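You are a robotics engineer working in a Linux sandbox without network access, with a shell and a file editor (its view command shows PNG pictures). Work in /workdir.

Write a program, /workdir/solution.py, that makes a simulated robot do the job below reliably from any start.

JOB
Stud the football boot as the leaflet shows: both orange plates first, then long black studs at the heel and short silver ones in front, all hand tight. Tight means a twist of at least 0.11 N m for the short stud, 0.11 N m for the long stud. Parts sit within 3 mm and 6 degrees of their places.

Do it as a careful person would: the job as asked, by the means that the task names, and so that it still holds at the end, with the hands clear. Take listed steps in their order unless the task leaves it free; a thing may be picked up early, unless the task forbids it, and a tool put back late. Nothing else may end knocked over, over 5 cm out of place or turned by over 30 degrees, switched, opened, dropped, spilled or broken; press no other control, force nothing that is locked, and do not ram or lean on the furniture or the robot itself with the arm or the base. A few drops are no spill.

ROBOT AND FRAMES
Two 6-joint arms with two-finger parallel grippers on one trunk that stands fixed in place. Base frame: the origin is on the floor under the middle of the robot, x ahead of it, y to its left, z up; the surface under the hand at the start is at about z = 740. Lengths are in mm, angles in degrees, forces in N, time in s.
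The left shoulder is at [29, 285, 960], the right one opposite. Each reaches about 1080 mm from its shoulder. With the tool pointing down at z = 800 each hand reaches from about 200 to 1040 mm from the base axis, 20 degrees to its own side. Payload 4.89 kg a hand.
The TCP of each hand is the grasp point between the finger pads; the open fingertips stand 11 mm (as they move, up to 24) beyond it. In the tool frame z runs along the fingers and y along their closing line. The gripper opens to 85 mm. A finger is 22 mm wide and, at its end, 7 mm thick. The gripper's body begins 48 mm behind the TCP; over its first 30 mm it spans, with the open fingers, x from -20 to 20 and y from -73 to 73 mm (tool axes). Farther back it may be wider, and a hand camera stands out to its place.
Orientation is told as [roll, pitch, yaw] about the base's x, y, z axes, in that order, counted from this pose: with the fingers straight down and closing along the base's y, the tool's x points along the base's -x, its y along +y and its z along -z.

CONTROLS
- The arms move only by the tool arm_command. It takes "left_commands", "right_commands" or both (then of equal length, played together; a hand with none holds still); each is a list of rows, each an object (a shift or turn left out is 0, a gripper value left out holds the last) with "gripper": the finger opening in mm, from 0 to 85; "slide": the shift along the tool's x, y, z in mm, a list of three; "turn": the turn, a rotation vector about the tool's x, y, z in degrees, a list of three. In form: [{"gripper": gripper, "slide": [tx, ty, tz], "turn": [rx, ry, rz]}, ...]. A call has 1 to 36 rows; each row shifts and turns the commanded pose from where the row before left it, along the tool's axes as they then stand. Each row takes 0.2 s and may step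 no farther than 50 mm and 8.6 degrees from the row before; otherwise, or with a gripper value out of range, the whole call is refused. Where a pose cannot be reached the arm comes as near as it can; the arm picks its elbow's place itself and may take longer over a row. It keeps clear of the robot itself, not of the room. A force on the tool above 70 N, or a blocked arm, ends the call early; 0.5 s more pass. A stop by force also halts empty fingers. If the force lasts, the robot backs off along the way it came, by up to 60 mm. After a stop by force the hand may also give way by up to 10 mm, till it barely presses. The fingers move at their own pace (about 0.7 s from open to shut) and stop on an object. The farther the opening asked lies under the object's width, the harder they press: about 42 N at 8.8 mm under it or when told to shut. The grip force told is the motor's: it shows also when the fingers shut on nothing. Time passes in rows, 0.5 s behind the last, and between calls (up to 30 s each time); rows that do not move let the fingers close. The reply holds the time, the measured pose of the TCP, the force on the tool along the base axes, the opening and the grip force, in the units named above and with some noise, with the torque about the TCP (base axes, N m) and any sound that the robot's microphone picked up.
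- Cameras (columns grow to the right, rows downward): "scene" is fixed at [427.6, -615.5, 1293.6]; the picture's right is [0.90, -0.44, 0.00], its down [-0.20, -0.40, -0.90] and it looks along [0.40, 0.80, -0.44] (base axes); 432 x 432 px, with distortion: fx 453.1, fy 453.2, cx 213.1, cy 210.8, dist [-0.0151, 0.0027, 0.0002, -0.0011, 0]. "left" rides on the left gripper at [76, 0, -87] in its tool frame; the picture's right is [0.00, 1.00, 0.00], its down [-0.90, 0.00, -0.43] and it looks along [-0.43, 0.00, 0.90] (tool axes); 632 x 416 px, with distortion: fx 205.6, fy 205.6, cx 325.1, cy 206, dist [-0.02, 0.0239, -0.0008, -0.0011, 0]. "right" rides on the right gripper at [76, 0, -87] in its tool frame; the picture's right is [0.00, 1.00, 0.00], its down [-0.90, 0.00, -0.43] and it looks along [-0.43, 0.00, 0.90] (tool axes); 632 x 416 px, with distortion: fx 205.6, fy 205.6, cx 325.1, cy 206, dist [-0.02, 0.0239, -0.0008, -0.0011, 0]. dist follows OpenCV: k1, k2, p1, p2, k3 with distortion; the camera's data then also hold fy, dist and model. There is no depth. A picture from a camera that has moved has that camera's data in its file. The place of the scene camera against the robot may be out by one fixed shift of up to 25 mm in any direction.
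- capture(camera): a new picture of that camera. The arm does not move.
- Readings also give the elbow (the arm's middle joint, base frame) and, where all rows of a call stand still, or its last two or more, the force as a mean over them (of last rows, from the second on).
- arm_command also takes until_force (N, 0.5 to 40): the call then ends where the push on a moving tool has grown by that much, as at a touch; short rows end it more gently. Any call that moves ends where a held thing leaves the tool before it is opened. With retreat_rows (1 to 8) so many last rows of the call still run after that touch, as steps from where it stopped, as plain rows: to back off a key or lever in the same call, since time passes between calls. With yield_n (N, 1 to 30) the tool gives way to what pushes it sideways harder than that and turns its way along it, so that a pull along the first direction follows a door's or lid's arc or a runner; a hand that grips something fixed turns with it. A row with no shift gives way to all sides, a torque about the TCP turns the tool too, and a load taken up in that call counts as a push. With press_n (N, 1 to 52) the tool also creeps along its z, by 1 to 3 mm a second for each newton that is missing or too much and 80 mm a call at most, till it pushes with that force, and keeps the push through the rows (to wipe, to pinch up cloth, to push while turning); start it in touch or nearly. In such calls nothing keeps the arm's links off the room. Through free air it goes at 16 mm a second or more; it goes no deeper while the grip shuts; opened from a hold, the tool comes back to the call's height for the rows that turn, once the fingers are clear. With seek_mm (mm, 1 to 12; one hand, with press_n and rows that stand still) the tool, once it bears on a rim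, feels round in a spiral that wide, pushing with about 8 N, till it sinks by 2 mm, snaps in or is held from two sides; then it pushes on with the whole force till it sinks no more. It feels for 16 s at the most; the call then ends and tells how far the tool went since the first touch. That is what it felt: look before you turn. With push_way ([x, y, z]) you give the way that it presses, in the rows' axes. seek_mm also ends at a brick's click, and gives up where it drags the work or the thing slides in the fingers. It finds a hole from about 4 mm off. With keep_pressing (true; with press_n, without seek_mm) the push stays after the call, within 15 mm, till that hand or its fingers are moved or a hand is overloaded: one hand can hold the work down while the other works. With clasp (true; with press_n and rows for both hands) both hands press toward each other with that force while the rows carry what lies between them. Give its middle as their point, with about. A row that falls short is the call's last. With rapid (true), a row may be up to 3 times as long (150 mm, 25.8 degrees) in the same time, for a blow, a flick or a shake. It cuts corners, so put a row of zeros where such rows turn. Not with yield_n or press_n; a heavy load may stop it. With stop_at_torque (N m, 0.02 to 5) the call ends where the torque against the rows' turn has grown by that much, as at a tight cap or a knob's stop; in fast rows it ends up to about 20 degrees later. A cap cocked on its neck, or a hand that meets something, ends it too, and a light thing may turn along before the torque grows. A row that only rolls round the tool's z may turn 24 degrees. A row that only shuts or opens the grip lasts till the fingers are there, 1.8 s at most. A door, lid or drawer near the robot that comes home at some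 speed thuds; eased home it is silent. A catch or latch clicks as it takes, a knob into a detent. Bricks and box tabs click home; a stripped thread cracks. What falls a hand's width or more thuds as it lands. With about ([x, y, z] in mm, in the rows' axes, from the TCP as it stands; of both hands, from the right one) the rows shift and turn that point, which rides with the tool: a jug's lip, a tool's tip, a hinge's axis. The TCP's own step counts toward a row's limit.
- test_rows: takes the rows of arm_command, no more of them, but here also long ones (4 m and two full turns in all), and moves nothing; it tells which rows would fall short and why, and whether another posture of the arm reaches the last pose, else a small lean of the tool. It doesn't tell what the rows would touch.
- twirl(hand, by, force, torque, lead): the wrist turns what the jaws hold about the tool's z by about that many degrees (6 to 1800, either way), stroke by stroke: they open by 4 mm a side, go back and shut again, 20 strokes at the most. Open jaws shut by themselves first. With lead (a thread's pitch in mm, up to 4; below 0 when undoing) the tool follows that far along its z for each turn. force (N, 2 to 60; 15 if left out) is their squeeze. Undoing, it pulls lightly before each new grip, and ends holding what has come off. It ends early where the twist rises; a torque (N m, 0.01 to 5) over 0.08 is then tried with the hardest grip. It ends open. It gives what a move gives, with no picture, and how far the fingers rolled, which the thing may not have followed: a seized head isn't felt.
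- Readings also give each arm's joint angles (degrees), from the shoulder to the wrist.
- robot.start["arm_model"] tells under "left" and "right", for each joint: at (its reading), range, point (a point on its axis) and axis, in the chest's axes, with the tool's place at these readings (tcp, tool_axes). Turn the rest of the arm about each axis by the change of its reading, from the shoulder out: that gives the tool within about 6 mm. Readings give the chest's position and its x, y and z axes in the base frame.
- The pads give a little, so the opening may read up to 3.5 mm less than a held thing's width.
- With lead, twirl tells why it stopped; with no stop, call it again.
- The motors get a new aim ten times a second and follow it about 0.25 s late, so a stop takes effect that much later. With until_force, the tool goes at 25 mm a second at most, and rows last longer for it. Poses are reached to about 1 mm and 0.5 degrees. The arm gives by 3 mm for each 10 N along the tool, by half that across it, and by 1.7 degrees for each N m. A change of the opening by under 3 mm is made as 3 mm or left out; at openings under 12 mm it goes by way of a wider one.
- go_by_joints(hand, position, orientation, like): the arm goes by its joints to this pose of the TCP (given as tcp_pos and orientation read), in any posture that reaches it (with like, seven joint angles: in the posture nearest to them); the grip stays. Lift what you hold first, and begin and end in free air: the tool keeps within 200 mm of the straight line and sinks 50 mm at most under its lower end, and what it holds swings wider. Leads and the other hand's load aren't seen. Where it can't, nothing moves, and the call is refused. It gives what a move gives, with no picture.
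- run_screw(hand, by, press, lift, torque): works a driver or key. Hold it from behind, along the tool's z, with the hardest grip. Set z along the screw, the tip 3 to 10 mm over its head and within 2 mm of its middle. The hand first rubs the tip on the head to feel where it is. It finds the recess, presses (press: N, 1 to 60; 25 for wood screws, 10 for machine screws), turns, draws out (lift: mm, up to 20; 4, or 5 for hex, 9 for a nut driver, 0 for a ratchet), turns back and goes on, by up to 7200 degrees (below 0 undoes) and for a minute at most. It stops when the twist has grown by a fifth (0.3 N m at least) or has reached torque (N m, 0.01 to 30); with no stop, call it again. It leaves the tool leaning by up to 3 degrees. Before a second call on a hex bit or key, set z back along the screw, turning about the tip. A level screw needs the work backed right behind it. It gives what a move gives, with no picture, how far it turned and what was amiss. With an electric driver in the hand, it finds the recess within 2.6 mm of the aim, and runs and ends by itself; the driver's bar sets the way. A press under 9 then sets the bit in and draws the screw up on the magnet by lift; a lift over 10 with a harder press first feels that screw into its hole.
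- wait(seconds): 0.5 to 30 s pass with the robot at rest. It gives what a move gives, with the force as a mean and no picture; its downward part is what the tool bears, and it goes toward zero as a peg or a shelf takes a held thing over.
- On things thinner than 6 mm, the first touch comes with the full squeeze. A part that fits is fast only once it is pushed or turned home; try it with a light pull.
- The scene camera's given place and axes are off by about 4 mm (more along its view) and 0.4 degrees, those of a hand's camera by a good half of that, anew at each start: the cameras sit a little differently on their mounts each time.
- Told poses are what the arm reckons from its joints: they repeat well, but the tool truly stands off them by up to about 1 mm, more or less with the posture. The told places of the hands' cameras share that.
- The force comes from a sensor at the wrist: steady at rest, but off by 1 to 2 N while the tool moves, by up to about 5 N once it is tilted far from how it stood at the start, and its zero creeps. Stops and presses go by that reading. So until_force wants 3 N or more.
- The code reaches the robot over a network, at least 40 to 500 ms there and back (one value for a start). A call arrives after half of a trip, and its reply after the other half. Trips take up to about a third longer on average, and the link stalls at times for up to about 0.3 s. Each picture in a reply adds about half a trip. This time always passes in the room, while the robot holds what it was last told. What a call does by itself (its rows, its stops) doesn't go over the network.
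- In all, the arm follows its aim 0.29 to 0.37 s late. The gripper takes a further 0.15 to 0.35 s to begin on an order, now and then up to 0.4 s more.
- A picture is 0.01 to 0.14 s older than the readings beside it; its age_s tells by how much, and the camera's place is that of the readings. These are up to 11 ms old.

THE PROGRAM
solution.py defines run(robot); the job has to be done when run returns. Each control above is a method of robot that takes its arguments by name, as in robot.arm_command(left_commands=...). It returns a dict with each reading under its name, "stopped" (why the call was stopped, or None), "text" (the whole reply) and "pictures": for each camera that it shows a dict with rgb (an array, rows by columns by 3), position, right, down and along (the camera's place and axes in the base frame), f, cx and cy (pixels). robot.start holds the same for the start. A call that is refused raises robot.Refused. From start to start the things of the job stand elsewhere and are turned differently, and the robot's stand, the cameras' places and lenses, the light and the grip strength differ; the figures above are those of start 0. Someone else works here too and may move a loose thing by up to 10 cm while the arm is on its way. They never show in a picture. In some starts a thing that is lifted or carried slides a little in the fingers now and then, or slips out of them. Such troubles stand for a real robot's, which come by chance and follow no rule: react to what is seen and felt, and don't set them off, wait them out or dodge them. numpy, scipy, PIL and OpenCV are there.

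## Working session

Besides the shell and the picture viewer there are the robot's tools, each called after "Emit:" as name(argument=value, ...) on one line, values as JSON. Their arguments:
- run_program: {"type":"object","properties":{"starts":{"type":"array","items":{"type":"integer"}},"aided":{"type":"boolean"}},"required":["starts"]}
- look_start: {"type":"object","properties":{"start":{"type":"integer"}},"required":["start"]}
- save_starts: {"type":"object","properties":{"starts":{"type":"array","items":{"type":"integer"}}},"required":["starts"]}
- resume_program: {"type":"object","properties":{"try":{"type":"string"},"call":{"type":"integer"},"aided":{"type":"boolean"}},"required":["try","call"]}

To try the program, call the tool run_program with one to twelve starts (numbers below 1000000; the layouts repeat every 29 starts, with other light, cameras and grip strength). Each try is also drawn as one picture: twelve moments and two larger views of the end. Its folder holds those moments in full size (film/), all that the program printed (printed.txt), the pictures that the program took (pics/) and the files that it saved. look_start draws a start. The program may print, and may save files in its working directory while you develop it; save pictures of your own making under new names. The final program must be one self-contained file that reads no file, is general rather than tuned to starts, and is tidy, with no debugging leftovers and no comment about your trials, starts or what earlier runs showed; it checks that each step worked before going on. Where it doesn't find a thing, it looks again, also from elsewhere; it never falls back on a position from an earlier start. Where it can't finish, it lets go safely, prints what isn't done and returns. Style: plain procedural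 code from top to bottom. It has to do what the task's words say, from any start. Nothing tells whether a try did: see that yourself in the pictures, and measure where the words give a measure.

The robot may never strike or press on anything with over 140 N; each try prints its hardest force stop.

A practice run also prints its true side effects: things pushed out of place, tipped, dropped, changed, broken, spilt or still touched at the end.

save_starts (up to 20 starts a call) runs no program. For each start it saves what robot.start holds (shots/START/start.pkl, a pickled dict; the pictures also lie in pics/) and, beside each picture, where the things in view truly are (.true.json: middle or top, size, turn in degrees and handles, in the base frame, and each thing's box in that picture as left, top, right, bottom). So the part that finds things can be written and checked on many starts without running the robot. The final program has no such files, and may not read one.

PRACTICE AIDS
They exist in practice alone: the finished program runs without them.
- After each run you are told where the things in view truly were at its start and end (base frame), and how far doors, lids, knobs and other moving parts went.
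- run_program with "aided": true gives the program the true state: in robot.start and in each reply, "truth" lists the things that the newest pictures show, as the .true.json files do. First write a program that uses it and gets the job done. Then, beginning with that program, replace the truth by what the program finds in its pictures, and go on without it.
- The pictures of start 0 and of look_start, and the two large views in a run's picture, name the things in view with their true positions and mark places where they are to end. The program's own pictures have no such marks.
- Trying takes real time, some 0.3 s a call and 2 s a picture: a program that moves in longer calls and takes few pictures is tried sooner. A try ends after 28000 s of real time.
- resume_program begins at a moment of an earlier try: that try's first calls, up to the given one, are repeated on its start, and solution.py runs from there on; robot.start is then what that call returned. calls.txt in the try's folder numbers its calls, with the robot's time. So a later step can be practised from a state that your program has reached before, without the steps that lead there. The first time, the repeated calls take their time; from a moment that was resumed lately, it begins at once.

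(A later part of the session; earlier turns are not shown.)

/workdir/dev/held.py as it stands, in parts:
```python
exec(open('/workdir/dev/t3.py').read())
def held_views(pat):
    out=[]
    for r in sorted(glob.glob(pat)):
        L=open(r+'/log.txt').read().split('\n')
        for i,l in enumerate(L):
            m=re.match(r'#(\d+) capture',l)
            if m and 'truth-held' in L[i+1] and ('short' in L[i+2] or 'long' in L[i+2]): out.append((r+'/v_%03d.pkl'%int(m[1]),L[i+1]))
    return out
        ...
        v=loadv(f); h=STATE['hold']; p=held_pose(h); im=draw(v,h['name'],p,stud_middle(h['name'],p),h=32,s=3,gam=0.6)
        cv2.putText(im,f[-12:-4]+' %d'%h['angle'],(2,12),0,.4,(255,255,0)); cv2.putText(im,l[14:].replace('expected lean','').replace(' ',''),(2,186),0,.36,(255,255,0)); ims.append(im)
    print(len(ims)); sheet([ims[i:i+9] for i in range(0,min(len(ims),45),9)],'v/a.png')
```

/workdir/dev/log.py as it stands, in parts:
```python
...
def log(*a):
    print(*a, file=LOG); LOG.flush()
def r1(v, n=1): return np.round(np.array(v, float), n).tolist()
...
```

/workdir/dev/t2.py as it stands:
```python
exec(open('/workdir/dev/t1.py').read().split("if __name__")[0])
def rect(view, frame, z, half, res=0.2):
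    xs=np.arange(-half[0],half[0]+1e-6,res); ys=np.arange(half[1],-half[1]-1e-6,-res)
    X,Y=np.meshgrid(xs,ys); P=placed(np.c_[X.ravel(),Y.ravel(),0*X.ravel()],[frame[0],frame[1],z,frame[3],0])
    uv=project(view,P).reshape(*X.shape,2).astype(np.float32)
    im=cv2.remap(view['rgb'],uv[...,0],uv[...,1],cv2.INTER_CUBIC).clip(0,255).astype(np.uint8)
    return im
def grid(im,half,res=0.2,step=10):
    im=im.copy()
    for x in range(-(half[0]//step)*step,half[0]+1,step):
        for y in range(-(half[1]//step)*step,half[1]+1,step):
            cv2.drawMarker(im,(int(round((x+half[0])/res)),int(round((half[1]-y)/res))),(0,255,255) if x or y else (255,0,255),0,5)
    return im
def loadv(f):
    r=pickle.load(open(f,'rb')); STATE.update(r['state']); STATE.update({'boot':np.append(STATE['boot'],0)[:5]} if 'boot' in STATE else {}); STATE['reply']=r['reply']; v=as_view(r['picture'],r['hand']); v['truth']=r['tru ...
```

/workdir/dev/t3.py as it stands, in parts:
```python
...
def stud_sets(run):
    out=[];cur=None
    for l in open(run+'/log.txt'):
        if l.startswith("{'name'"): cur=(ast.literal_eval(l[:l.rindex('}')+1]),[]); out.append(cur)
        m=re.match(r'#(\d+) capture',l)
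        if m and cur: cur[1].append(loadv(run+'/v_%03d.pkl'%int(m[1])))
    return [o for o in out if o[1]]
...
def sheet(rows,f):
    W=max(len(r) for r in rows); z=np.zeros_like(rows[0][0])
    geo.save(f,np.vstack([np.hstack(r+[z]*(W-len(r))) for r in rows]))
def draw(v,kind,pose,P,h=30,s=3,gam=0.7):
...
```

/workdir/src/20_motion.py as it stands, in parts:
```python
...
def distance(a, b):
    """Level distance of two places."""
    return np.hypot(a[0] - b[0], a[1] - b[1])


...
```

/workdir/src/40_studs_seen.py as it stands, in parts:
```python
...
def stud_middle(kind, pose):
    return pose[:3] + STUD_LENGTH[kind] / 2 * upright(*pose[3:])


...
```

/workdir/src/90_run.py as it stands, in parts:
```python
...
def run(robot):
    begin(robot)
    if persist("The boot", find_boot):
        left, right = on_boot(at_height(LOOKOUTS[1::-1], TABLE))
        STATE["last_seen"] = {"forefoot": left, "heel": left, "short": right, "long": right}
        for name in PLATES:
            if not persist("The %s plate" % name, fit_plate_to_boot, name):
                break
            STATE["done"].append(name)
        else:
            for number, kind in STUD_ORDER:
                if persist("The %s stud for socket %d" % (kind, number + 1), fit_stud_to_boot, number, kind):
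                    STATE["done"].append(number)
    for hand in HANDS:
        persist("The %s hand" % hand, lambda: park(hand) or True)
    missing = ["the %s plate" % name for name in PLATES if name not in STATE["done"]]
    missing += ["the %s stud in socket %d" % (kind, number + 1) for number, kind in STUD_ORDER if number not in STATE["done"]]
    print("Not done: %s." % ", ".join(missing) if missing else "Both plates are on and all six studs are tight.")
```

View /workdir/v/a.png

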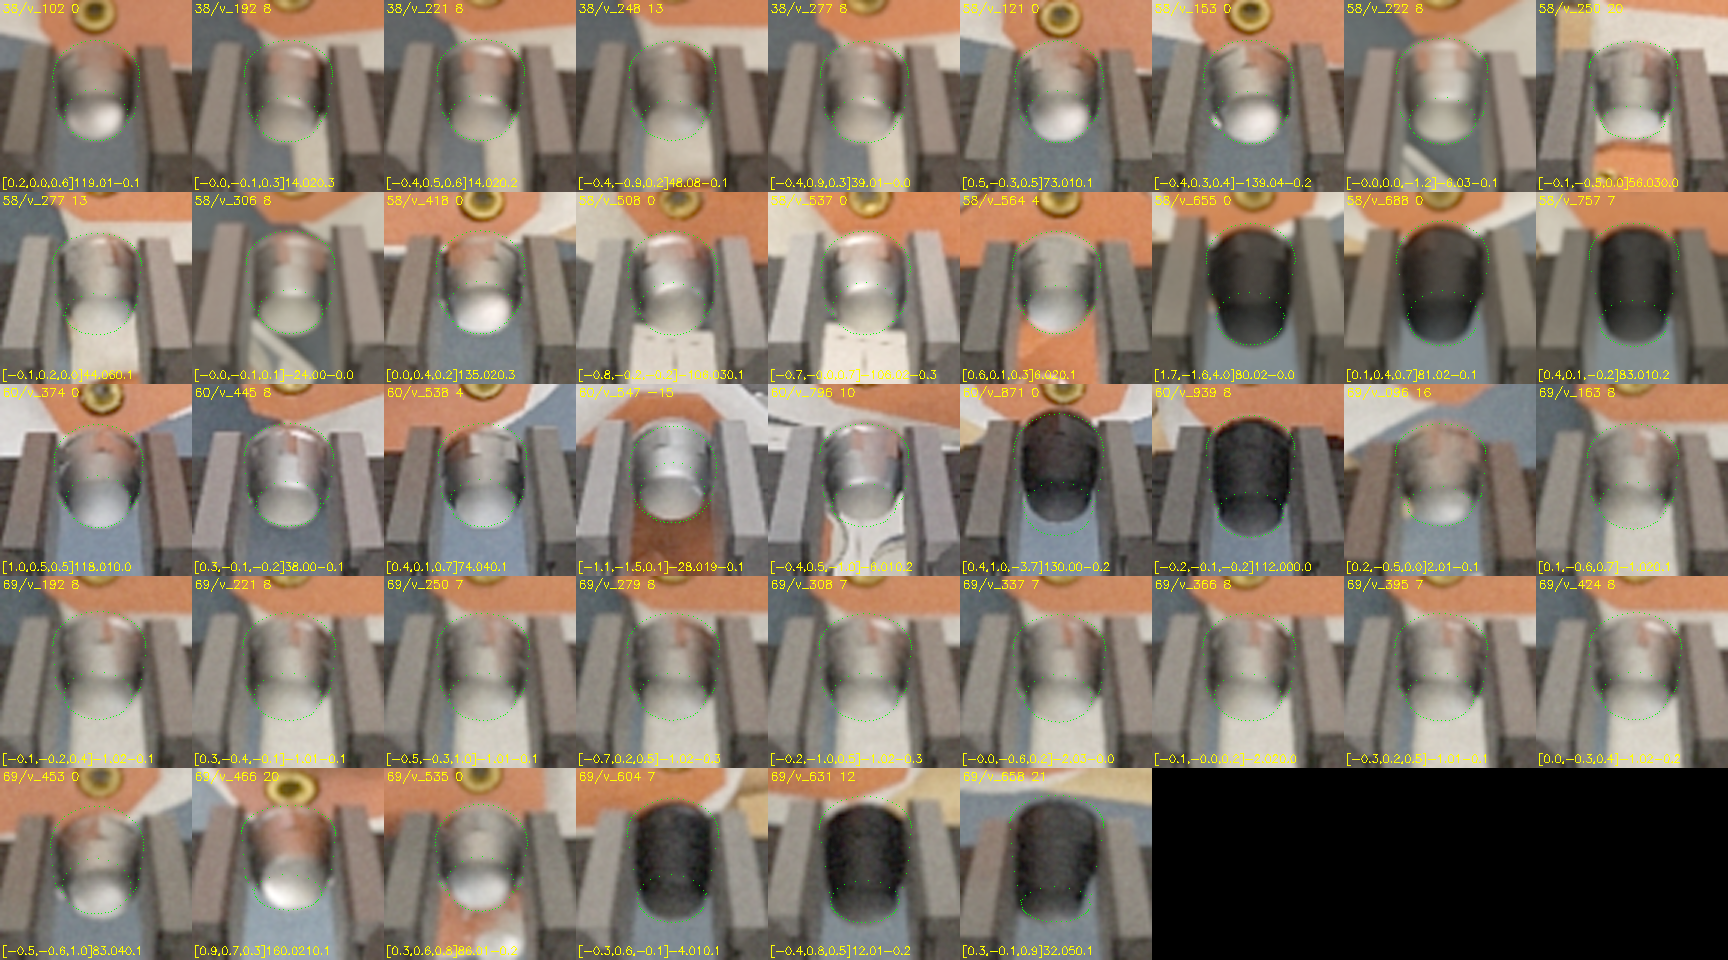

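```bash
cd /workdir; for s in 58 38 60 69; do echo == $s; grep -E "truth-held|TROUBLE|plan |heard|left the tool|touch|caught" runs/014_start$s/log.txt | awk '/TROUBLE/{t++; if(t>14) next} {print}' | cut -c1-120 | sed 's/expected lean/el/; s/   */ /g' | awk '/plan/{printf "\n%s %s %s %s |", $3,$7,$8,$13; next} {printf " %s;", $0}' | sed 's/truth-held/H/g; s/TROUBLE The//g; s/stud for socket//g' | cut -c1-330; echo; done
```

```text
== 58
  H [0.6, -0.3, 0.5] -90.0 0 el -0.1;  touch True [-1.13, -0.5, 2.5, -0.23, 0.0];  H [0.5, 0.1, 0.4] -90.0 0 el -0.1;  touch True [1.43, -0.14, 4.5, -0.13, -0.1];  H [0.3, -0.6, 0.0] -90.0 0 el -0.1;  touch True [-2.07, -0.24, -0.1, -0.13, -0.1];  H [0.2, -0.0, 0.4] -90.0 0 el -0.0;  touch True [0.25, -0.08, 0.0, -0.03, -0.0];
right 10.6, 0.0] 0.0] |  H [0.5, -0.3, 0.5] 73.0 1 el 0.1;  short  3 the arm fell short;
right 84.7, 0.0] 0.0] |  H [-0.4, 0.3, 0.4] -139.0 4 el -0.2;  touch [0.0, 0.0, -1.2];  caught 54.66666666666666;
left -21.4, 8.0] 0.0] |  H [-0.0, 0.0, -1.2] -6.0 3 el -0.1;
right 66.0, -8.0] -29.0] |  H [-0.1, -0.5, 0.0] 56.0 3 el 0.0;
right 30.0, -16.0] -29.0] |  H [-0.1, 0.2, 0.0] 44.0 6 el 0.1;  short  4 it no longer sits properly in the fingers;
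left -25.8, 8.0] 0.0] |  H [-0.0, -0.1, 0.1] -24.0 0 el -0.0;  touch [0.0, 0.0, -1.0];  caught 54.66666666666667;
right 29.1, 0.0] 0.0] |  H [0.0, 0.4, 0.2] 135.0 2 el 0.3;  touch [0.0, 0.0, -0.8];  caught 54.666666666666686;
right 12.6, 8.0] 0.0] |
right 27.7, 0.0] 0.0] |  H [-0.8, -0.2, -0.2] -106.0 3 el 0.1;  short  6 it no longer sits properly in the fingers;
right 29.0, 0.0] 0.0] |  H [-0.7, -0.0, 0.7] -106.0 2 el -0.3;
right 39.0, -24.0] -29.0] |  H [0.6, 0.1, 0.3] 6.0 2 el 0.1;  touch [0.0, 0.0, -1.4];  caught 54.66666666666666;
left -29.1, 0.0] 0.0] | #630 t1292.4 l n35 [750.6, -68.7, 965.3] [-0.3, 0.1, 1.7] F [0.2, 0.1, 0.0] T [-0.01, 0.02, -0.01] g 0.0 29.8 STOP stop;  >> heard: thud;  long  1 stopped in row 15 (left hand): the held thing left the tool; the commanded pose is no;
left -12.4, 0.0] 0.0] |  H [1.7, -1.6, 4.0] 80.0 2 el -0.0;  long  1 it does not meet its socket;
left -21.3, 0.0] 0.0] |  H [0.1, 0.4, 0.7] 81.0 2 el -0.1;  touch [0.0, 0.0, -1.0];  caught 54.66666666666666;
left -31.0, 8.0] 0.0] |  H [0.4, 0.1, -0.2] 83.0 1 el 0.2;  touch [0.0, 0.0, -0.4];  caught 54.66666666666666;

== 38
  H [-0.5, 0.1, -0.0] -90.0 0 el 0.0;  touch True [-0.74, -0.96, 2.8, -0.05, 0.2];  H [-0.3, -0.3, -0.2] -90.0 0 el 0.2;  touch True [1.46, -0.1, 4.5, -0.05, 0.1];  H [-0.4, -0.4, 0.1] -90.0 0 el 0.2;  touch True [-2.04, -1.26, 0.1, -0.05, 0.2];  H [-1.4, -0.0, 0.4] -90.0 1 el -0.2;  touch True [0.11, 0.16, -0.1, 0.06, -0.2];
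right 3.1, 0.0] 0.0] |  H [0.2, 0.0, 0.6] 119.0 1 el -0.1;  touch [0.0, 0.0, -1.2];  caught 54.66666666666666;
right 5.1, 8.0] 0.0] |
right 27.7, 8.0] 0.0] |  H [-0.0, -0.1, 0.3] 14.0 2 el 0.3;  short  4 it no longer sits properly in the fingers;
right 29.1, 8.0] 0.0] |  H [-0.4, 0.5, 0.6] 14.0 2 el 0.2;
right 3.0, -16.0] -29.0] |  H [-0.4, -0.9, 0.2] 48.0 8 el -0.1;  short  4 it no longer sits properly in the fingers;
right 29.0, 8.0] 0.0] |  H [-0.4, 0.9, 0.3] 39.0 1 el -0.0;  short  4 it no longer sits properly in the fingers; #279 t538.2 r n10 [650.9, 41.7, 965.6] [-0.4, -8.1, 27.7] F [0.0, 0.3, 0.1] T [-0.03, 0.0, 0.01] g 0.0 31.5 STOP stoppe;  >> heard: thud; TROUBLE backing off stopped in row 8 (right hand): the force on the tool passed

== 60
  boot the boot's sockets do not show from near by;  boot the boot's sockets do not show from near by;  boot the boot's sockets do not show from near by;  boot the boot's sockets do not show from near by;  boot the boot's sockets do not show from near by;  boot the boot's sockets do not show from near by;  boot the boot's socket
left -24.8, 0.0] 0.0] |  H [1.0, 0.5, 0.5] 118.0 1 el 0.0;  touch [0.0, 0.0, -1.0];  caught 117.14285714285714;
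left -29.5, 8.0] 0.0] |  H [0.3, -0.1, -0.2] 38.0 0 el -0.1;  touch [0.0, 0.0, -1.6];  caught 54.666666666666664;
right 30.0, 32.0] 98.0] |
left -81.0, -24.0] -29.0] |  H [0.4, 0.1, 0.7] 74.0 4 el 0.1;  touch [0.0, 0.0, -1.0];  H [-1.1, -1.5, 0.1] -28.0 19 el -0.1;  touch [1.6, 0.0, -0.8];  caught 54.66666666666664;
left -26.0, 8.0] 0.0] | #615 t1241.7 l n20 [810.3, 8.1, 966.5] [0.0, -7.8, 13.3] F [0.6, 0.6, -0.7] T [-0.11, 0.08, -0.02] g 0.0 16.1 STOP stop;  >> heard: thud;  short  6 stopped in row 15 (left hand): the held thing left the tool; the commanded pose is n;
right 80.1, 32.0] -180.0] |  short  6 it is no longer where it was seen;
right 20.1, 24.0] 180.0] |  short  6 it is no longer where it was seen;
right 20.1, 24.0] 180.0] |  short  6 it is no longer where it was seen;
right 80.1, 32.0] -180.0] |  short  6 it is no longer where it was seen;
right 20.1, 24.0] 180.0] |
right -54.0, 32.0] 98.0] |
left -87.7, -16.0] -26.7] |  H [-0.4, 0.5, -1.0] -6.0 1 el 0.2; #798 t1644.1 l n10 [695.0, 176.3, 778.2] [0.0, 5.2, -9.9] F [-0.2, 0.3, 0.9] T [-0.06, -0.04, 0.01] g 0.0 16.7 STOP sto;
right -41.5, -24.0] -99.8] | #821 t1693.8 r n3 [714.0, 160.0, 780.7] [0.2, 23.9, -41.5] F [1.0, 0.2, -0.7] T [-0.01, 0.13, 0.06] g 0.0 15.6 STOP sto;
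left -39.3, -24.0] -98.4] | #845 t1747.5 l n10 [698.8, 127.1, 882.0] [-0.1, -32.2, -105.7] F [-1.1, 0.9, -2.0] T [-0.29, -0.09, 0.1] g 0.0 16.9 STO;  >> heard: thud;
left -27.8, 0.0] 0.0] |  H [0.4, 1.0, -3.7] 130.0 0 el -0.2;  touch [0.0, 0.0, 2.6];  caught 54.66666666666664;
left -26.6, 8.0] 0.0] |  H [-0.2, -0.1, -0.2] 112.0 0 el 0.0;  touch [0.0, 0.0, -1.0];  caught 54.66666666666666;

== 69
  H [-0.3, -1.3, -0.0] -90.0 0 el -0.0;  touch True [-0.37, 0.24, 0.2, 360.09, -0.0];  H [0.8, 0.1, 0.2] 90.0 0 el -0.0;  touch True [-0.24, 0.4, 0.0, -359.79, -0.0];
right 49.4, 16.0] 0.0] |  H [0.2, -0.5, 0.0] 2.0 1 el -0.1;  touch [0.0, 0.0, -1.0];  caught 54.66666666666667;
right 4.5, 8.0] 0.0] |  H [0.1, -0.6, 0.7] -1.0 2 el 0.1;  short  4 it no longer sits properly in the fingers;
right 19.0, 8.0] 0.0] |  H [-0.1, -0.2, 0.4] -1.0 2 el -0.1;  short  4 it no longer sits properly in the fingers;
right 21.1, 8.0] 0.0] |  H [0.3, -0.4, -0.1] -1.0 1 el -0.1;  short  4 it no longer sits properly in the fingers;
right 18.9, 8.0] 0.0] |  H [-0.5, -0.3, 1.0] -1.0 1 el -0.1;  short  4 it no longer sits properly in the fingers;
right 21.1, 8.0] 0.0] |  H [-0.7, 0.2, 0.5] -1.0 2 el -0.3;  short  4 it no longer sits properly in the fingers;
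right 18.9, 8.0] 0.0] |  H [-0.2, -1.0, 0.5] -1.0 2 el -0.3;  short  4 it no longer sits properly in the fingers;
right 21.1, 8.0] 0.0] |  H [-0.0, -0.6, 0.2] -2.0 3 el -0.0;  short  4 it no longer sits properly in the fingers;
right 18.9, 8.0] 0.0] |  H [-0.1, -0.0, 0.2] -2.0 2 el 0.0;  short  4 it no longer sits properly in the fingers;
right 21.1, 8.0] 0.0] |  H [-0.3, 0.2, 0.5] -1.0 1 el -0.1;  short  4 it no longer sits properly in the fingers;
right 18.9, 8.0] 0.0] |  H [0.0, -0.3, 0.4] -1.0 2 el -0.2;  short  4 it no longer sits properly in the fingers;
right 21.1, 0.0] 0.0] |  H [-0.5, -0.6, 1.0] 83.0 4 el 0.1;  touch [0.0, 0.0, -1.4];  H [0.9, 0.7, 0.3] 160.0 21 el 0.1;  touch [1.6, 0.0, -1.8];  caught 117.14285714285714;
right 0.8, 0.0] 0.0] |  H [0.3, 0.6, 0.8] 86.0 1 el -0.2;  touch [0.0, 0.0, -1.2];  caught 54.66666666666667;
right 0.6, 8.0] 0.0] |  H [-0.3, 0.6, -0.1] -4.0 1 el 0.1;
right 20.0, -16.0] -29.0] |  H [-0.4, 0.8, 0.5] 12.0 1 el -0.2;
right 12.0, -8.0] -29.0] |  H [0.3, -0.1, 0.9] 32.0 5 el 0.1;  touch [0.0, 0.0, -1.6];  caught 54.66666666666667;
right 163.1, 0.0] -18.8] |  long  2 the fingers met something on their way to it;
right -1.9, 8.0] 15.0] |  long  2 it is no longer where it was seen;  long  2 no picture shows a loose long stud;  long  2 neither hand can get at it;
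right -1.9, 8.0] 16.3] |
right -1.8, 8.0] 16.3] |
right -1.9, 8.0] 16.3] |
right -47.5, 24.0] 99.0] |
right -1.8, 8.0] 17.6] |
```

```bash
cd /workdir; grep -n -m1 -B14 -A4 "passed its limit" runs/014_start38/log.txt | cut -c1-220; grep -m12 "   boot" runs/014_start60/log.txt;  grep "   boot" runs/014_start60/log.txt | tail -10; grep "   boot" runs/014_start69/log.txt runs/014_start38/log.txt -h
```

```text
348-#274 t529.0 r n3  [703.0, 89.4, 779.2] [-0.3, -8.1, 29.1] F [0.0, -0.2, -0.1] T [0.05, -0.01, 0.0] g 18.2 42.7 
349-#275 t533.3 r n18  [853.6, 11.1, 965.2] [-0.1, -8.0, 82.4] F [-0.1, 0.4, 0.1] T [-0.05, -0.04, 0.0] g 17.9 42.6 
350-#276 t534.4 r n2  [863.0, 13.5, 950.7] [-0.2, -8.1, 82.4] F [-0.4, -0.1, 0.5] T [0.0, -0.08, 0.01] g 17.9 43.2 
351-#277 capture right
352-   truth-held [-0.4, 0.9, 0.3] 39.0 1 expected lean -0.0
353-   refit short [([0.6, 0.5, 0.0, 0.0, 4.0], 14.8), ([0.3, 0.0, 0.0, 0.0, 0.0], 14.1), ([0.2, 1.2, 0.1, 0.0, 8.0], 14.0)]
354-TROUBLE The short stud for socket 4 it no longer sits properly in the fingers
355-#278 t535.5 r n1  [863.0, 13.5, 951.0] [-0.2, -8.1, 82.4] F [-0.4, -0.1, 0.6] T [0.0, -0.07, 0.0] g 17.9 43.0 
356-#279 t538.2 r n10  [650.9, 41.7, 965.6] [-0.4, -8.1, 27.7] F [0.0, 0.3, 0.1] T [-0.03, 0.0, 0.01] g 0.0 31.5 STOP stopped in row 10 (right hand): the held thing left the tool; the commanded pose is now the measured o
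357-    >> heard: thud
358-#280 t546.1 r n36 {'until_force': 4.0} [650.6, 41.5, 892.3] [-0.3, -8.0, 27.8] F [-0.3, 0.1, 0.5] T [-0.01, -0.05, 0.01] g 0.0 31.2 
359-#281 t554.0 r n36 {'until_force': 4.0} [650.4, 41.2, 820.1] [-0.3, -8.0, 27.8] F [0.0, 0.0, 0.5] T [0.0, 0.0, 0.02] g 0.0 31.3 
360-#282 t560.6 r n36 {'until_force': 4.0} [650.0, 41.2, 765.1] [-0.3, -8.0, 27.8] F [0.2, -0.1, 0.6] T [0.04, 0.0, 0.03] g 0.0 31.0 STOP stopped in row 30 (right hand): the force on the tool changed by as much as was as
361-#283 t562.0 r n1  [649.9, 41.2, 765.0] [-0.3, -8.0, 27.8] F [-0.1, 0.0, 0.4] T [0.02, -0.01, 0.03] g 31.9 0.1 
362:#284 t564.2 r n14  [748.8, 25.5, 862.0] [-0.3, -8.8, 54.9] F [-4.2, 0.7, 0.8] T [-0.09, -0.3, -0.06] g 31.5 0.1 STOP stopped in row 8 (right hand): the force on the tool passed its limit at 100 N (the readings are fr
363-TROUBLE backing off stopped in row 8 (right hand): the force on the tool passed its limit at 100 N (the readings are from after the stop); the commanded pose is now the measured one
364-#285 t565.6 r n15  [754.1, 24.7, 869.6] [0.0, -8.6, 58.7] F [-1.2, -0.1, 1.3] T [-0.04, -0.13, -0.02] g 25.1 1.1 STOP stopped in row 3 (right hand): the force on the tool passed its limit at 70 N (the readings are fr
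365-TROUBLE The short stud for socket 4 stopped in row 3 (right hand): the force on the tool passed its limit at 70 N (the readings are from after the stop); the commanded pose is now the measured one
366-#286 t567.3 r n8  [770.2, 17.2, 880.7] [1.6, -8.0, 63.4] F [-5.4, -1.4, 2.5] T [0.09, -0.13, -0.11] g 17.9 0.1 STOP stopped in row 4 (right hand): the force on the tool passed its limit at 106 N (the readings are fro
   boot left [872.0, 93.6, -0.5, -89.96, 0.0] 0.56 [850.6, 179.4, 945.6]
   boot left [871.77, 94.2, -0.19, -89.96, 0.0] 0.58 [899.1, 171.8, 945.2]
   boot left [872.44, 94.2, -0.38, -90.05, 0.0] 0.54 [891.6, 123.4, 945.4]
   boot left [872.25, 93.91, -0.44, -90.05, 0.0] 0.52 [843.0, 131.1, 945.1]
   boot left [872.11, 93.98, -0.37, -90.0, -0.0, 0.11, 0.3]
   boot right [872.65, 93.22, -0.56, -90.16, 0.0] 0.0 [764.0, 120.8, 944.6]
   boot right [872.01, 93.25, -0.88, -90.0, 0.0] 0.0 [764.2, 119.5, 944.7]
   boot right [871.64, 93.98, 0.12, -90.64, 0.0] 0.0 [791.1, 84.0, 944.6]
   boot right [872.59, 93.85, 0.12, -90.13, 0.0] 0.0 [791.4, 83.2, 944.6]
   boot left [872.24, 94.28, -0.75, -89.95, 0.0] 0.56 [849.9, 179.4, 945.2]
   boot left [872.14, 93.9, -0.5, -89.98, 0.0] 0.59 [899.0, 171.1, 944.6]
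   boot left [872.02, 94.09, -0.25, -90.05, 0.0] 0.54 [890.7, 122.2, 944.9]
   boot left [872.18, 94.15, -0.81, -89.92, 0.0] 0.56 [850.8, 179.6, 945.4]
   boot left [872.18, 94.02, -0.44, -89.99, 0.0] 0.58 [899.3, 171.4, 945.9]
   boot left [872.37, 93.86, -0.38, -90.08, 0.0] 0.54 [891.2, 122.8, 945.5]
   boot left [872.12, 93.74, -0.44, -90.02, 0.0] 0.53 [842.5, 131.3, 945.3]
   boot left [872.21, 93.94, -0.52, -90.0, -0.0, -0.14, 0.04]
   boot right [872.56, 93.22, -0.19, -90.1, 0.0] 0.0 [763.8, 119.7, 943.9]
   boot right [872.01, 93.24, -1.12, -90.07, 0.0] 0.0 [764.5, 118.6, 943.8]
   boot right [871.61, 94.13, 0.25, -90.67, 0.0] 0.46 [790.5, 84.7, 945.8]
   boot right [872.81, 93.94, 0.12, -90.07, 0.0] 0.0 [791.6, 83.7, 945.5]
   boot right [871.61, 94.13, 0.25, -90.67, 0.0, -0.0, -0.0]
   boot left [873.03, -117.56, -0.75, -89.84, 0.0] 0.0 [831.0, -20.1, 945.1]
   boot left [872.52, -118.35, -0.69, -89.75, 0.0] 0.54 [829.9, -21.1, 945.1]
   boot left [871.42, -117.81, -1.0, -89.9, 0.0] 0.53 [806.3, -60.0, 945.4]
   boot left [872.02, -117.11, -1.38, -89.95, 0.0] 0.57 [805.7, -61.2, 944.9]
   boot left [872.2, -117.69, -1.02, -89.87, 0.0, 0.07, -0.68]
   boot right [872.49, -117.69, -0.75, -89.99, 0.0] 0.52 [841.6, -43.2, 944.2]
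   boot right [871.97, -118.29, -0.5, -90.1, 0.0] 0.65 [861.7, -39.0, 943.7]
   boot right [871.72, -117.69, -0.25, -90.17, 0.0] 0.64 [881.4, -83.0, 943.9]
   boot right [872.39, -117.46, -0.69, -90.1, 0.0] 0.0 [854.5, -91.4, 944.4]
   boot right [872.07, -117.75, -0.5, -90.09, 0.0, 0.38, -0.18]
   boot left [838.19, -11.49, -0.69, -89.77, 0.0] 0.0 [820.0, 75.8, 944.6]
   boot left [837.59, -11.97, 0.0, -89.77, 0.0] 0.63 [867.5, 61.0, 944.8]
   boot left [837.12, -11.33, -0.06, -89.95, 0.0] 0.61 [850.2, 15.4, 945.1]
   boot left [837.76, -10.95, -0.44, -89.84, 0.0] 0.57 [805.7, 28.2, 945.0]
   boot left [837.66, -11.45, -0.17, -89.85, -0.0, 0.32, -0.4]
   boot right [837.16, -12.11, -2.12, -90.12, 0.0] 0.51 [806.0, 58.6, 943.6]
   boot right [836.89, -12.27, -1.5, -90.06, 0.0] 0.63 [807.2, 58.6, 945.4]
   boot right [836.23, -11.7, -1.25, -90.31, 0.0] 0.62 [832.1, 18.4, 944.7]
   boot right [836.93, -10.97, -1.69, -90.15, 0.0] 0.0 [823.8, 14.1, 945.5]
   boot right [836.79, -11.88, -1.62, -90.16, -0.0, 0.43, -0.07]
```

```bash
cd /workdir; sed -n '/#452 /,/#486 /p' runs/014_start69/log.txt | cut -c1-175 | sed 's/until_force/uf/; s/stopped in row//'; echo; sed -n '/#538 /,/#548 /p' runs/014_start60/log.txt | cut -c1-175; echo;  sed -n '/#816 /,/#821 /p;/#839 /,/#845 /p' runs/014_start60/log.txt | cut -c1-175
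```

```text
#452 t916.3 r n2  [845.7, -146.3, 950.8] [0.1, -0.1, 173.7] F [0.0, 0.9, -0.5] T [-0.1, -0.01, 0.04] g 18.7 28.2 
#453 capture right
   truth-held [-0.5, -0.6, 1.0] 83.0 4 expected lean 0.1
   refit short [([1.0, -1.5, 0.4, 0.0, -20.0], 22.5), ([1.3, -1.6, 0.6, 0.0, -24.0], 21.8), ([-1.2, -1.3, 0.0, 0.0, -4.0], 21.8)]
#454 t918.9 r n8  [849.7, -152.1, 951.0] [-0.3, -20.1, 127.1] F [0.6, 1.0, -0.6] T [-0.11, 0.1, 0.06] g 18.7 27.7 
#455 t920.3 r n3  [849.7, -151.9, 927.2] [-0.3, -20.0, 127.2] F [0.8, 0.7, 0.3] T [-0.11, 0.09, 0.07] g 18.7 27.7 
#456 t922.0 r n6 {'uf': 4.0} [849.5, -152.1, 921.4] [-0.3, -20.0, 127.2] F [0.7, 1.0, 1.0] T [-0.13, 0.12, 0.1] g 18.7 27.7 STOP  6 (right hand): the fo
   touch [0.0, 0.0, -1.4]
#457 t924.4 r n8  [843.3, -152.6, 921.4] [-0.1, -20.2, 72.5] F [1.4, 1.7, 2.9] T [-0.2, 0.09, 0.05] g 18.7 27.6 
#458 t925.9 r n4  [843.2, -152.7, 924.6] [0.0, -20.2, 72.6] F [0.3, 1.7, -0.7] T [-0.19, 0.03, 0.0] g 18.7 27.6 
   pull 0.7 [-0.92, 0.03, 4.42]
#459 t928.5 r n9  [838.8, -147.6, 921.4] [0.1, -19.8, 10.0] F [-1.8, 0.6, 2.2] T [-0.08, 0.0, -0.02] g 18.7 27.6 
#460 t930.0 r n4  [839.0, -147.3, 924.6] [0.0, -19.9, 10.2] F [0.5, 1.3, -0.7] T [-0.15, 0.0, -0.06] g 18.7 28.1 
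   pull 0.7 [-0.81, 0.49, 4.42]
#461 t932.6 r n9  [841.5, -141.2, 921.6] [0.3, -20.1, -52.7] F [-2.2, 1.3, 2.7] T [-0.06, -0.13, 0.05] g 18.7 27.8 
#462 t934.1 r n4  [841.8, -140.5, 925.1] [0.2, -20.1, -52.7] F [-0.5, 1.0, -1.9] T [-0.15, -0.12, -0.01] g 18.7 27.9 
   pull 1.9 [-0.39, 1.19, 4.92]
#463 t936.6 r n8  [848.2, -139.7, 921.6] [-0.1, -20.1, -107.2] F [-0.5, 0.2, -1.0] T [0.0, -0.07, 0.02] g 18.7 27.9 
#464 t938.2 r n4  [848.1, -139.7, 924.9] [-0.1, -20.1, -107.1] F [-0.1, 0.4, -1.9] T [-0.11, 0.0, 0.0] g 18.7 28.6 
   pull 1.9 [0.2, 0.98, 4.72]
#465 t939.3 r n2  [848.0, -139.6, 931.3] [-0.1, -20.1, -107.1] F [-0.3, -0.2, -1.5] T [0.0, -0.04, 0.01] g 18.7 27.9 
#466 capture right
   truth-held [0.9, 0.7, 0.3] 160.0 21 expected lean 0.1
   refit short [([0.2, -3.7, 0.9, 0.0, 28.0], 21.3), ([0.0, -4.0, 1.1, 0.0, 32.0], 20.5), ([0.3, -2.9, 0.7, 0.0, 24.0], 20.4)]
#467 t947.5 r n36  [845.7, -147.7, 930.0] [-0.1, 8.1, 173.6] F [0.3, 0.4, -0.5] T [-0.03, 0.04, 0.01] g 18.7 27.4 
#468 t948.5 r n1  [845.7, -147.4, 930.3] [-0.1, 8.1, 173.5] F [0.6, 0.5, -0.5] T [-0.04, 0.07, 0.0] g 18.7 28.0 
#469 t949.6 r n2  [845.6, -147.2, 929.3] [-0.1, 8.1, 173.5] F [0.3, 1.2, -0.4] T [-0.14, 0.01, -0.01] g 18.7 28.0 
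#470 t951.6 r n6 {'uf': 4.0} [846.0, -147.2, 922.0] [-0.1, 8.1, 173.5] F [0.0, 1.0, 0.4] T [-0.11, -0.04, -0.01] g 18.7 28.3 STOP  6 (right hand): the f
   touch [1.6, 0.0, -1.8]
#471 t953.9 r n8  [846.6, -145.8, 921.9] [-0.4, 8.2, 119.1] F [-0.1, 0.8, 2.8] T [-0.05, -0.03, 0.02] g 18.7 27.7 
#472 t955.5 r n4  [846.3, -146.2, 924.6] [-0.4, 8.1, 119.3] F [0.2, 0.4, -0.9] T [-0.03, -0.01, 0.0] g 18.7 27.3 
   pull 0.9 [-0.45, -1.06, 3.71]
#473 t958.0 r n9  [847.6, -144.5, 921.9] [-0.1, 7.7, 56.5] F [1.7, 3.7, 1.9] T [-0.05, 0.02, 0.0] g 18.5 28.0 
#474 t959.6 r n4  [847.6, -144.6, 921.9] [0.0, 7.7, 56.4] F [2.2, 3.8, -4.9] T [0.02, -0.04, 0.0] g 18.5 27.8 
   pull 4.9 [-1.01, 0.61, 1.01]
#475 t960.7 r n2  [847.8, -144.5, 921.9] [0.4, 7.9, 56.7] F [0.6, 5.6, -5.2] T [0.01, -0.07, 0.01] g 18.5 27.7 
   caught 117.14285714285714
#476 t962.5 r n1  [847.8, -144.5, 921.9] [0.4, 7.9, 56.6] F [0.0, 0.4, -0.6] T [-0.04, 0.0, 0.0] g 27.3 0.1 
#477 t966.9 r n18  [847.3, -148.7, 967.6] [0.5, 0.4, 174.2] F [0.0, 0.7, -0.5] T [-0.06, -0.01, 0.01] g 27.3 0.0 
#478 t968.0 r n2  [845.5, -146.6, 945.9] [0.0, -0.3, 174.2] F [0.5, 0.5, -0.3] T [-0.04, 0.07, 0.02] g 27.3 0.1 
#479 t969.1 r n2  [845.5, -146.8, 933.9] [0.0, -0.3, 174.2] F [0.5, 1.0, -0.1] T [-0.1, 0.06, 0.01] g 27.3 0.0 
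#480 t970.9 r n5 {'uf': 6.0} [846.0, -146.4, 924.4] [0.0, -0.3, 174.2] F [0.3, 0.4, -0.4] T [-0.03, 0.05, 0.01] g 27.3 0.1 
#481 t972.2 r n1  [846.1, -146.8, 924.4] [0.0, -0.3, 174.2] F [-0.1, -1.8, -0.4] T [-0.13, 0.06, 0.02] g 18.0 27.1 
#482 t975.8 r n14 {'stop_at_torque': 0.1} [845.7, -147.0, 923.5] [0.0, 0.2, -154.1] F [3.0, -1.3, -0.1] T [-0.07, 0.09, 0.0] g 18.0 27.7 
   turned 445.1 None
#483 t977.1 r n1  [845.7, -146.7, 923.6] [-0.5, 0.0, -154.1] F [0.7, 0.8, -0.1] T [-0.11, 0.1, 0.01] g 23.5 0.1 
#484 t981.1 r n16  [846.0, -146.7, 934.2] [0.4, 0.2, 174.2] F [0.3, 0.7, -0.5] T [-0.06, 0.06, 0.02] g 23.5 0.1 
#485 t982.2 r n2  [846.1, -146.7, 934.2] [0.4, 0.2, 174.2] F [0.3, 0.9, -0.7] T [-0.09, 0.05, 0.02] g 23.5 0.1 
#486 t984.0 r n5 {'uf': 6.0} [846.5, -146.8, 924.0] [0.4, 0.2, 174.2] F [0.5, 0.7, -0.2] T [-0.09, 0.04, 0.04] g 23.5 0.1 

#538 capture left
   truth-held [0.4, 0.1, 0.7] 74.0 4 expected lean 0.1
   refit short [([-4.2, 1.0, 0.5, 0.0, 20.0], 18.8), ([-3.8, 0.6, 0.3, 0.0, 16.0], 18.1), ([-1.0, 0.0, 0.0, 0.0, 0.0], 17.1)]
#539 t1085.8 l n4  [844.1, 66.7, 953.3] [-0.3, 14.9, 148.4] F [2.2, 0.9, -0.5] T [-0.14, 0.29, -0.09] g 17.9 20.7 
#540 t1087.1 l n3  [844.0, 66.6, 931.6] [-0.3, 14.8, 148.4] F [1.2, -0.2, -0.1] T [0.0, 0.17, -0.02] g 17.9 20.7 
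#541 t1089.0 l n6 {'until_force': 4.0} [843.6, 66.7, 925.3] [-0.3, 14.8, 148.4] F [1.1, 0.8, 1.3] T [-0.13, 0.2, -0.05] g 17.9 20.6 STOP stopped in row 6 (left hand): the forc
   touch [0.0, 0.0, -1.0]
#542 t1091.3 l n8  [845.8, 67.9, 925.0] [-0.4, 15.0, 93.9] F [0.4, 1.5, 2.7] T [-0.17, 0.02, -0.02] g 17.9 20.6 
#543 t1092.8 l n4  [845.7, 67.9, 928.0] [-0.3, 14.9, 94.0] F [0.7, 1.4, -0.7] T [-0.23, 0.09, -0.05] g 17.9 20.9 
   pull 0.7 [-0.34, 0.59, 3.9]
#544 t1094.9 l n7  [847.7, 67.4, 924.9] [-0.1, 15.1, 47.1] F [0.1, 1.8, 2.4] T [-0.15, -0.18, 0.07] g 17.9 21.2 
#545 t1096.4 l n4  [847.6, 67.2, 927.3] [0.0, 15.1, 47.3] F [-0.6, 1.3, -0.8] T [-0.23, -0.07, 0.04] g 17.9 21.0 
   pull 0.8 [-0.22, 0.52, 3.2]
#546 t1097.5 l n2  [847.7, 67.3, 934.0] [0.0, 15.1, 47.3] F [-0.1, 1.8, -1.0] T [-0.29, 0.0, 0.05] g 17.9 20.9 
#547 capture left
   truth-held [-1.1, -1.5, 0.1] -28.0 19 expected lean -0.1
   refit short [([-2.4, -2.4, 0.5, 0.0, -20.0], 25.4), ([-2.6, -3.4, 0.7, 0.0, -24.0], 25.3), ([-1.0, -1.1, 0.0, 0.0, -4.0], 25.1)]
#548 t1101.4 l n14  [849.9, 64.1, 933.2] [-0.3, -5.1, 148.8] F [0.5, 0.0, 0.7] T [-0.01, 0.07, 0.03] g 17.9 21.1 

#816 t1687.2 r n9  [721.7, 151.7, 796.4] [0.2, 23.9, -41.5] F [1.1, -0.7, -0.3] T [0.09, 0.1, 0.03] g 32.4 0.0 
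#817 capture right
   refit short [([0.3, -0.3, 0.0, 0.0, 0.0], 45.1)]
#818 t1688.7 r n3  [718.4, 155.4, 784.9] [0.2, 23.9, -41.5] F [1.5, -0.5, -0.2] T [0.07, 0.15, 0.07] g 32.4 0.1 
#819 t1691.1 r n8 {'until_force': 4.0} [713.9, 159.9, 770.8] [0.2, 23.9, -41.5] F [1.1, 0.2, -0.9] T [0.0, 0.14, 0.09] g 32.4 0.0 
#820 t1692.4 r n1  [713.9, 159.8, 770.6] [0.2, 23.9, -41.5] F [1.2, 0.3, -0.9] T [-0.01, 0.16, 0.09] g 20.7 20.9 
#821 t1693.8 r n3  [714.0, 160.0, 780.7] [0.2, 23.9, -41.5] F [1.0, 0.2, -0.7] T [-0.01, 0.13, 0.06] g 0.0 15.6 STOP stopped in row 3 (right hand): the held thing left the too
#839 capture left
   refit short [([0.0, -0.5, 0.0, 0.0, 0.0], 40.0)]
#840 t1735.9 l n3  [721.2, 166.7, 785.3] [-0.3, 23.7, -39.5] F [-1.1, 1.1, 1.0] T [-0.17, -0.2, 0.04] g 32.0 0.1 
#841 t1738.2 l n8 {'until_force': 4.0} [715.7, 170.9, 770.3] [-0.3, 23.7, -39.5] F [-1.1, 0.6, -0.2] T [-0.06, -0.16, 0.02] g 32.0 0.1 
#842 t1739.6 l n1  [715.7, 170.9, 770.3] [-0.3, 23.7, -39.5] F [-1.2, 0.3, -0.2] T [-0.03, -0.16, 0.0] g 19.6 21.2 
#843 t1740.9 l n3  [715.8, 170.7, 780.3] [-0.3, 23.7, -39.5] F [-1.4, 0.4, 0.4] T [-0.07, -0.21, -0.01] g 19.6 20.8 
#844 t1746.1 l n22  [698.5, 127.4, 965.3] [0.5, -32.4, -105.9] F [-1.6, 1.9, -1.8] T [-0.4, -0.14, 0.17] g 19.6 20.8 
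#845 t1747.5 l n10  [698.8, 127.1, 882.0] [-0.1, -32.2, -105.7] F [-1.1, 0.9, -2.0] T [-0.29, -0.09, 0.1] g 0.0 16.9 STOP stopped in row 5 (left hand): the held thing left the
```

```bash
cd /workdir; cat > dev/fails.py <<'EOF'
exec(open('/workdir/dev/t3.py').read())
# pictures just before a given log pattern, with the planned stud drawn
ims=[]
for r in sorted(glob.glob(sys.argv[1])):
    L=open(r+'/log.txt').read().split('\n'); stud=None; n=None
    for i,l in enumerate(L):
        m=re.match(r'#(\d+) capture',l)
        if m: n=int(m[1])
        if l.startswith('   stud '):
            kind=l.split()[1]; stud=np.array(ast.literal_eval(re.findall(r'\[[^\[\]]*\]',l)[1]))
        if re.search(sys.argv[2],l) and stud is not None:
            v=loadv(r+'/v_%03d.pkl'%n); im=draw(v,kind,stud,stud_middle(kind,stud),h=48,s=2,gam=0.6)
            T=[t for t in v['truth'] if 'stud' in t['name'] and distance(t['centre'],stud)<20]
            print(r[-8:],n,r1(stud),[(t['centre'],t['tilt']) for t in T],L[i-1][:90])
            cv2.putText(im,'%s %d'%(r[-3:],n),(2,12),0,.4,(255,255,0)); ims.append(im)
sheet([ims[i:i+9] for i in range(0,len(ims),9)],'v/a.png')
EOF
python3 dev/fails.py 'runs/014_*' 'TROUBLE.*(no longer where|met something)'
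```

```text
_start60 653 [790.6, -10.3, 768.4, 0.0, 180.0] [([789.0, -10.0, 770.0], 0)]    refit short [([3.0, -4.8, 0.0, 0.0, 0.0], 8.4)]
_start60 675 [789.6, -10.3, 766.1, 0.0, 180.0] [([789.0, -10.0, 770.0], 0)]    refit short [([1.9, 1.0, 0.0, 0.0, 0.0], 16.5)]
_start60 697 [789.6, -10.5, 765.9, 0.0, 180.0] [([789.0, -10.0, 770.0], 0)]    refit short [([1.6, 0.3, 0.0, 0.0, 0.0], 19.6)]
_start60 719 [790.1, -10.4, 763.9, 0.0, 180.0] [([789.0, -10.0, 770.0], 0)]    refit short [([-2.7, 2.7, 0.0, 0.0, 0.0], 8.8)]
_start69 767 [881.0, -312.9, 744.4, 291.0, 29.0] [([880.0, -309.0, 751.0], 29)] #769 t1617.9 r n8 {'until_force': 4.0} [886.3, -312.9, 783.2] [-0.1, 0.0, 163.1] F [0.2, 0
_start69 805 [881.8, -313.0, 744.8, 297.0, 29.0] [([880.0, -309.0, 751.0], 29)]    refit long [([-0.3, 0.0, 0.0, 0.0, 0.0], 17.0)]
_start69 1038 [881.6, -313.2, 745.7, 300.0, 29.0] [([880.0, -309.0, 751.0], 29)]    refit long [([-1.2, 0.5, 0.0, 0.0, 0.0], 13.2)]
_start69 1140 [881.8, -312.7, 745.6, 303.0, 29.0] [([880.0, -309.0, 751.0], 29)]    refit long [([-1.8, -0.7, 0.0, 0.0, 0.0], 14.3)]
_start69 1168 [881.8, -313.1, 745.8, 300.0, 29.0] [([880.0, -309.0, 751.0], 29)]    refit long [([-1.3, -0.5, 0.0, 0.0, 0.0], 14.5)]
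_start69 1292 [881.3, -321.0, 759.6, 282.0, 98.0] [([880.0, -309.0, 751.0], 29)]    refit long [([0.8, -0.7, 0.0, 0.0, 0.0], 14.5)]
_start69 1350 [882.7, -312.2, 745.3, 303.0, 29.0] [([880.0, -309.0, 751.0], 29)]    refit long [([-2.0, 0.0, 0.0, 0.0, 0.0], 13.3)]
```

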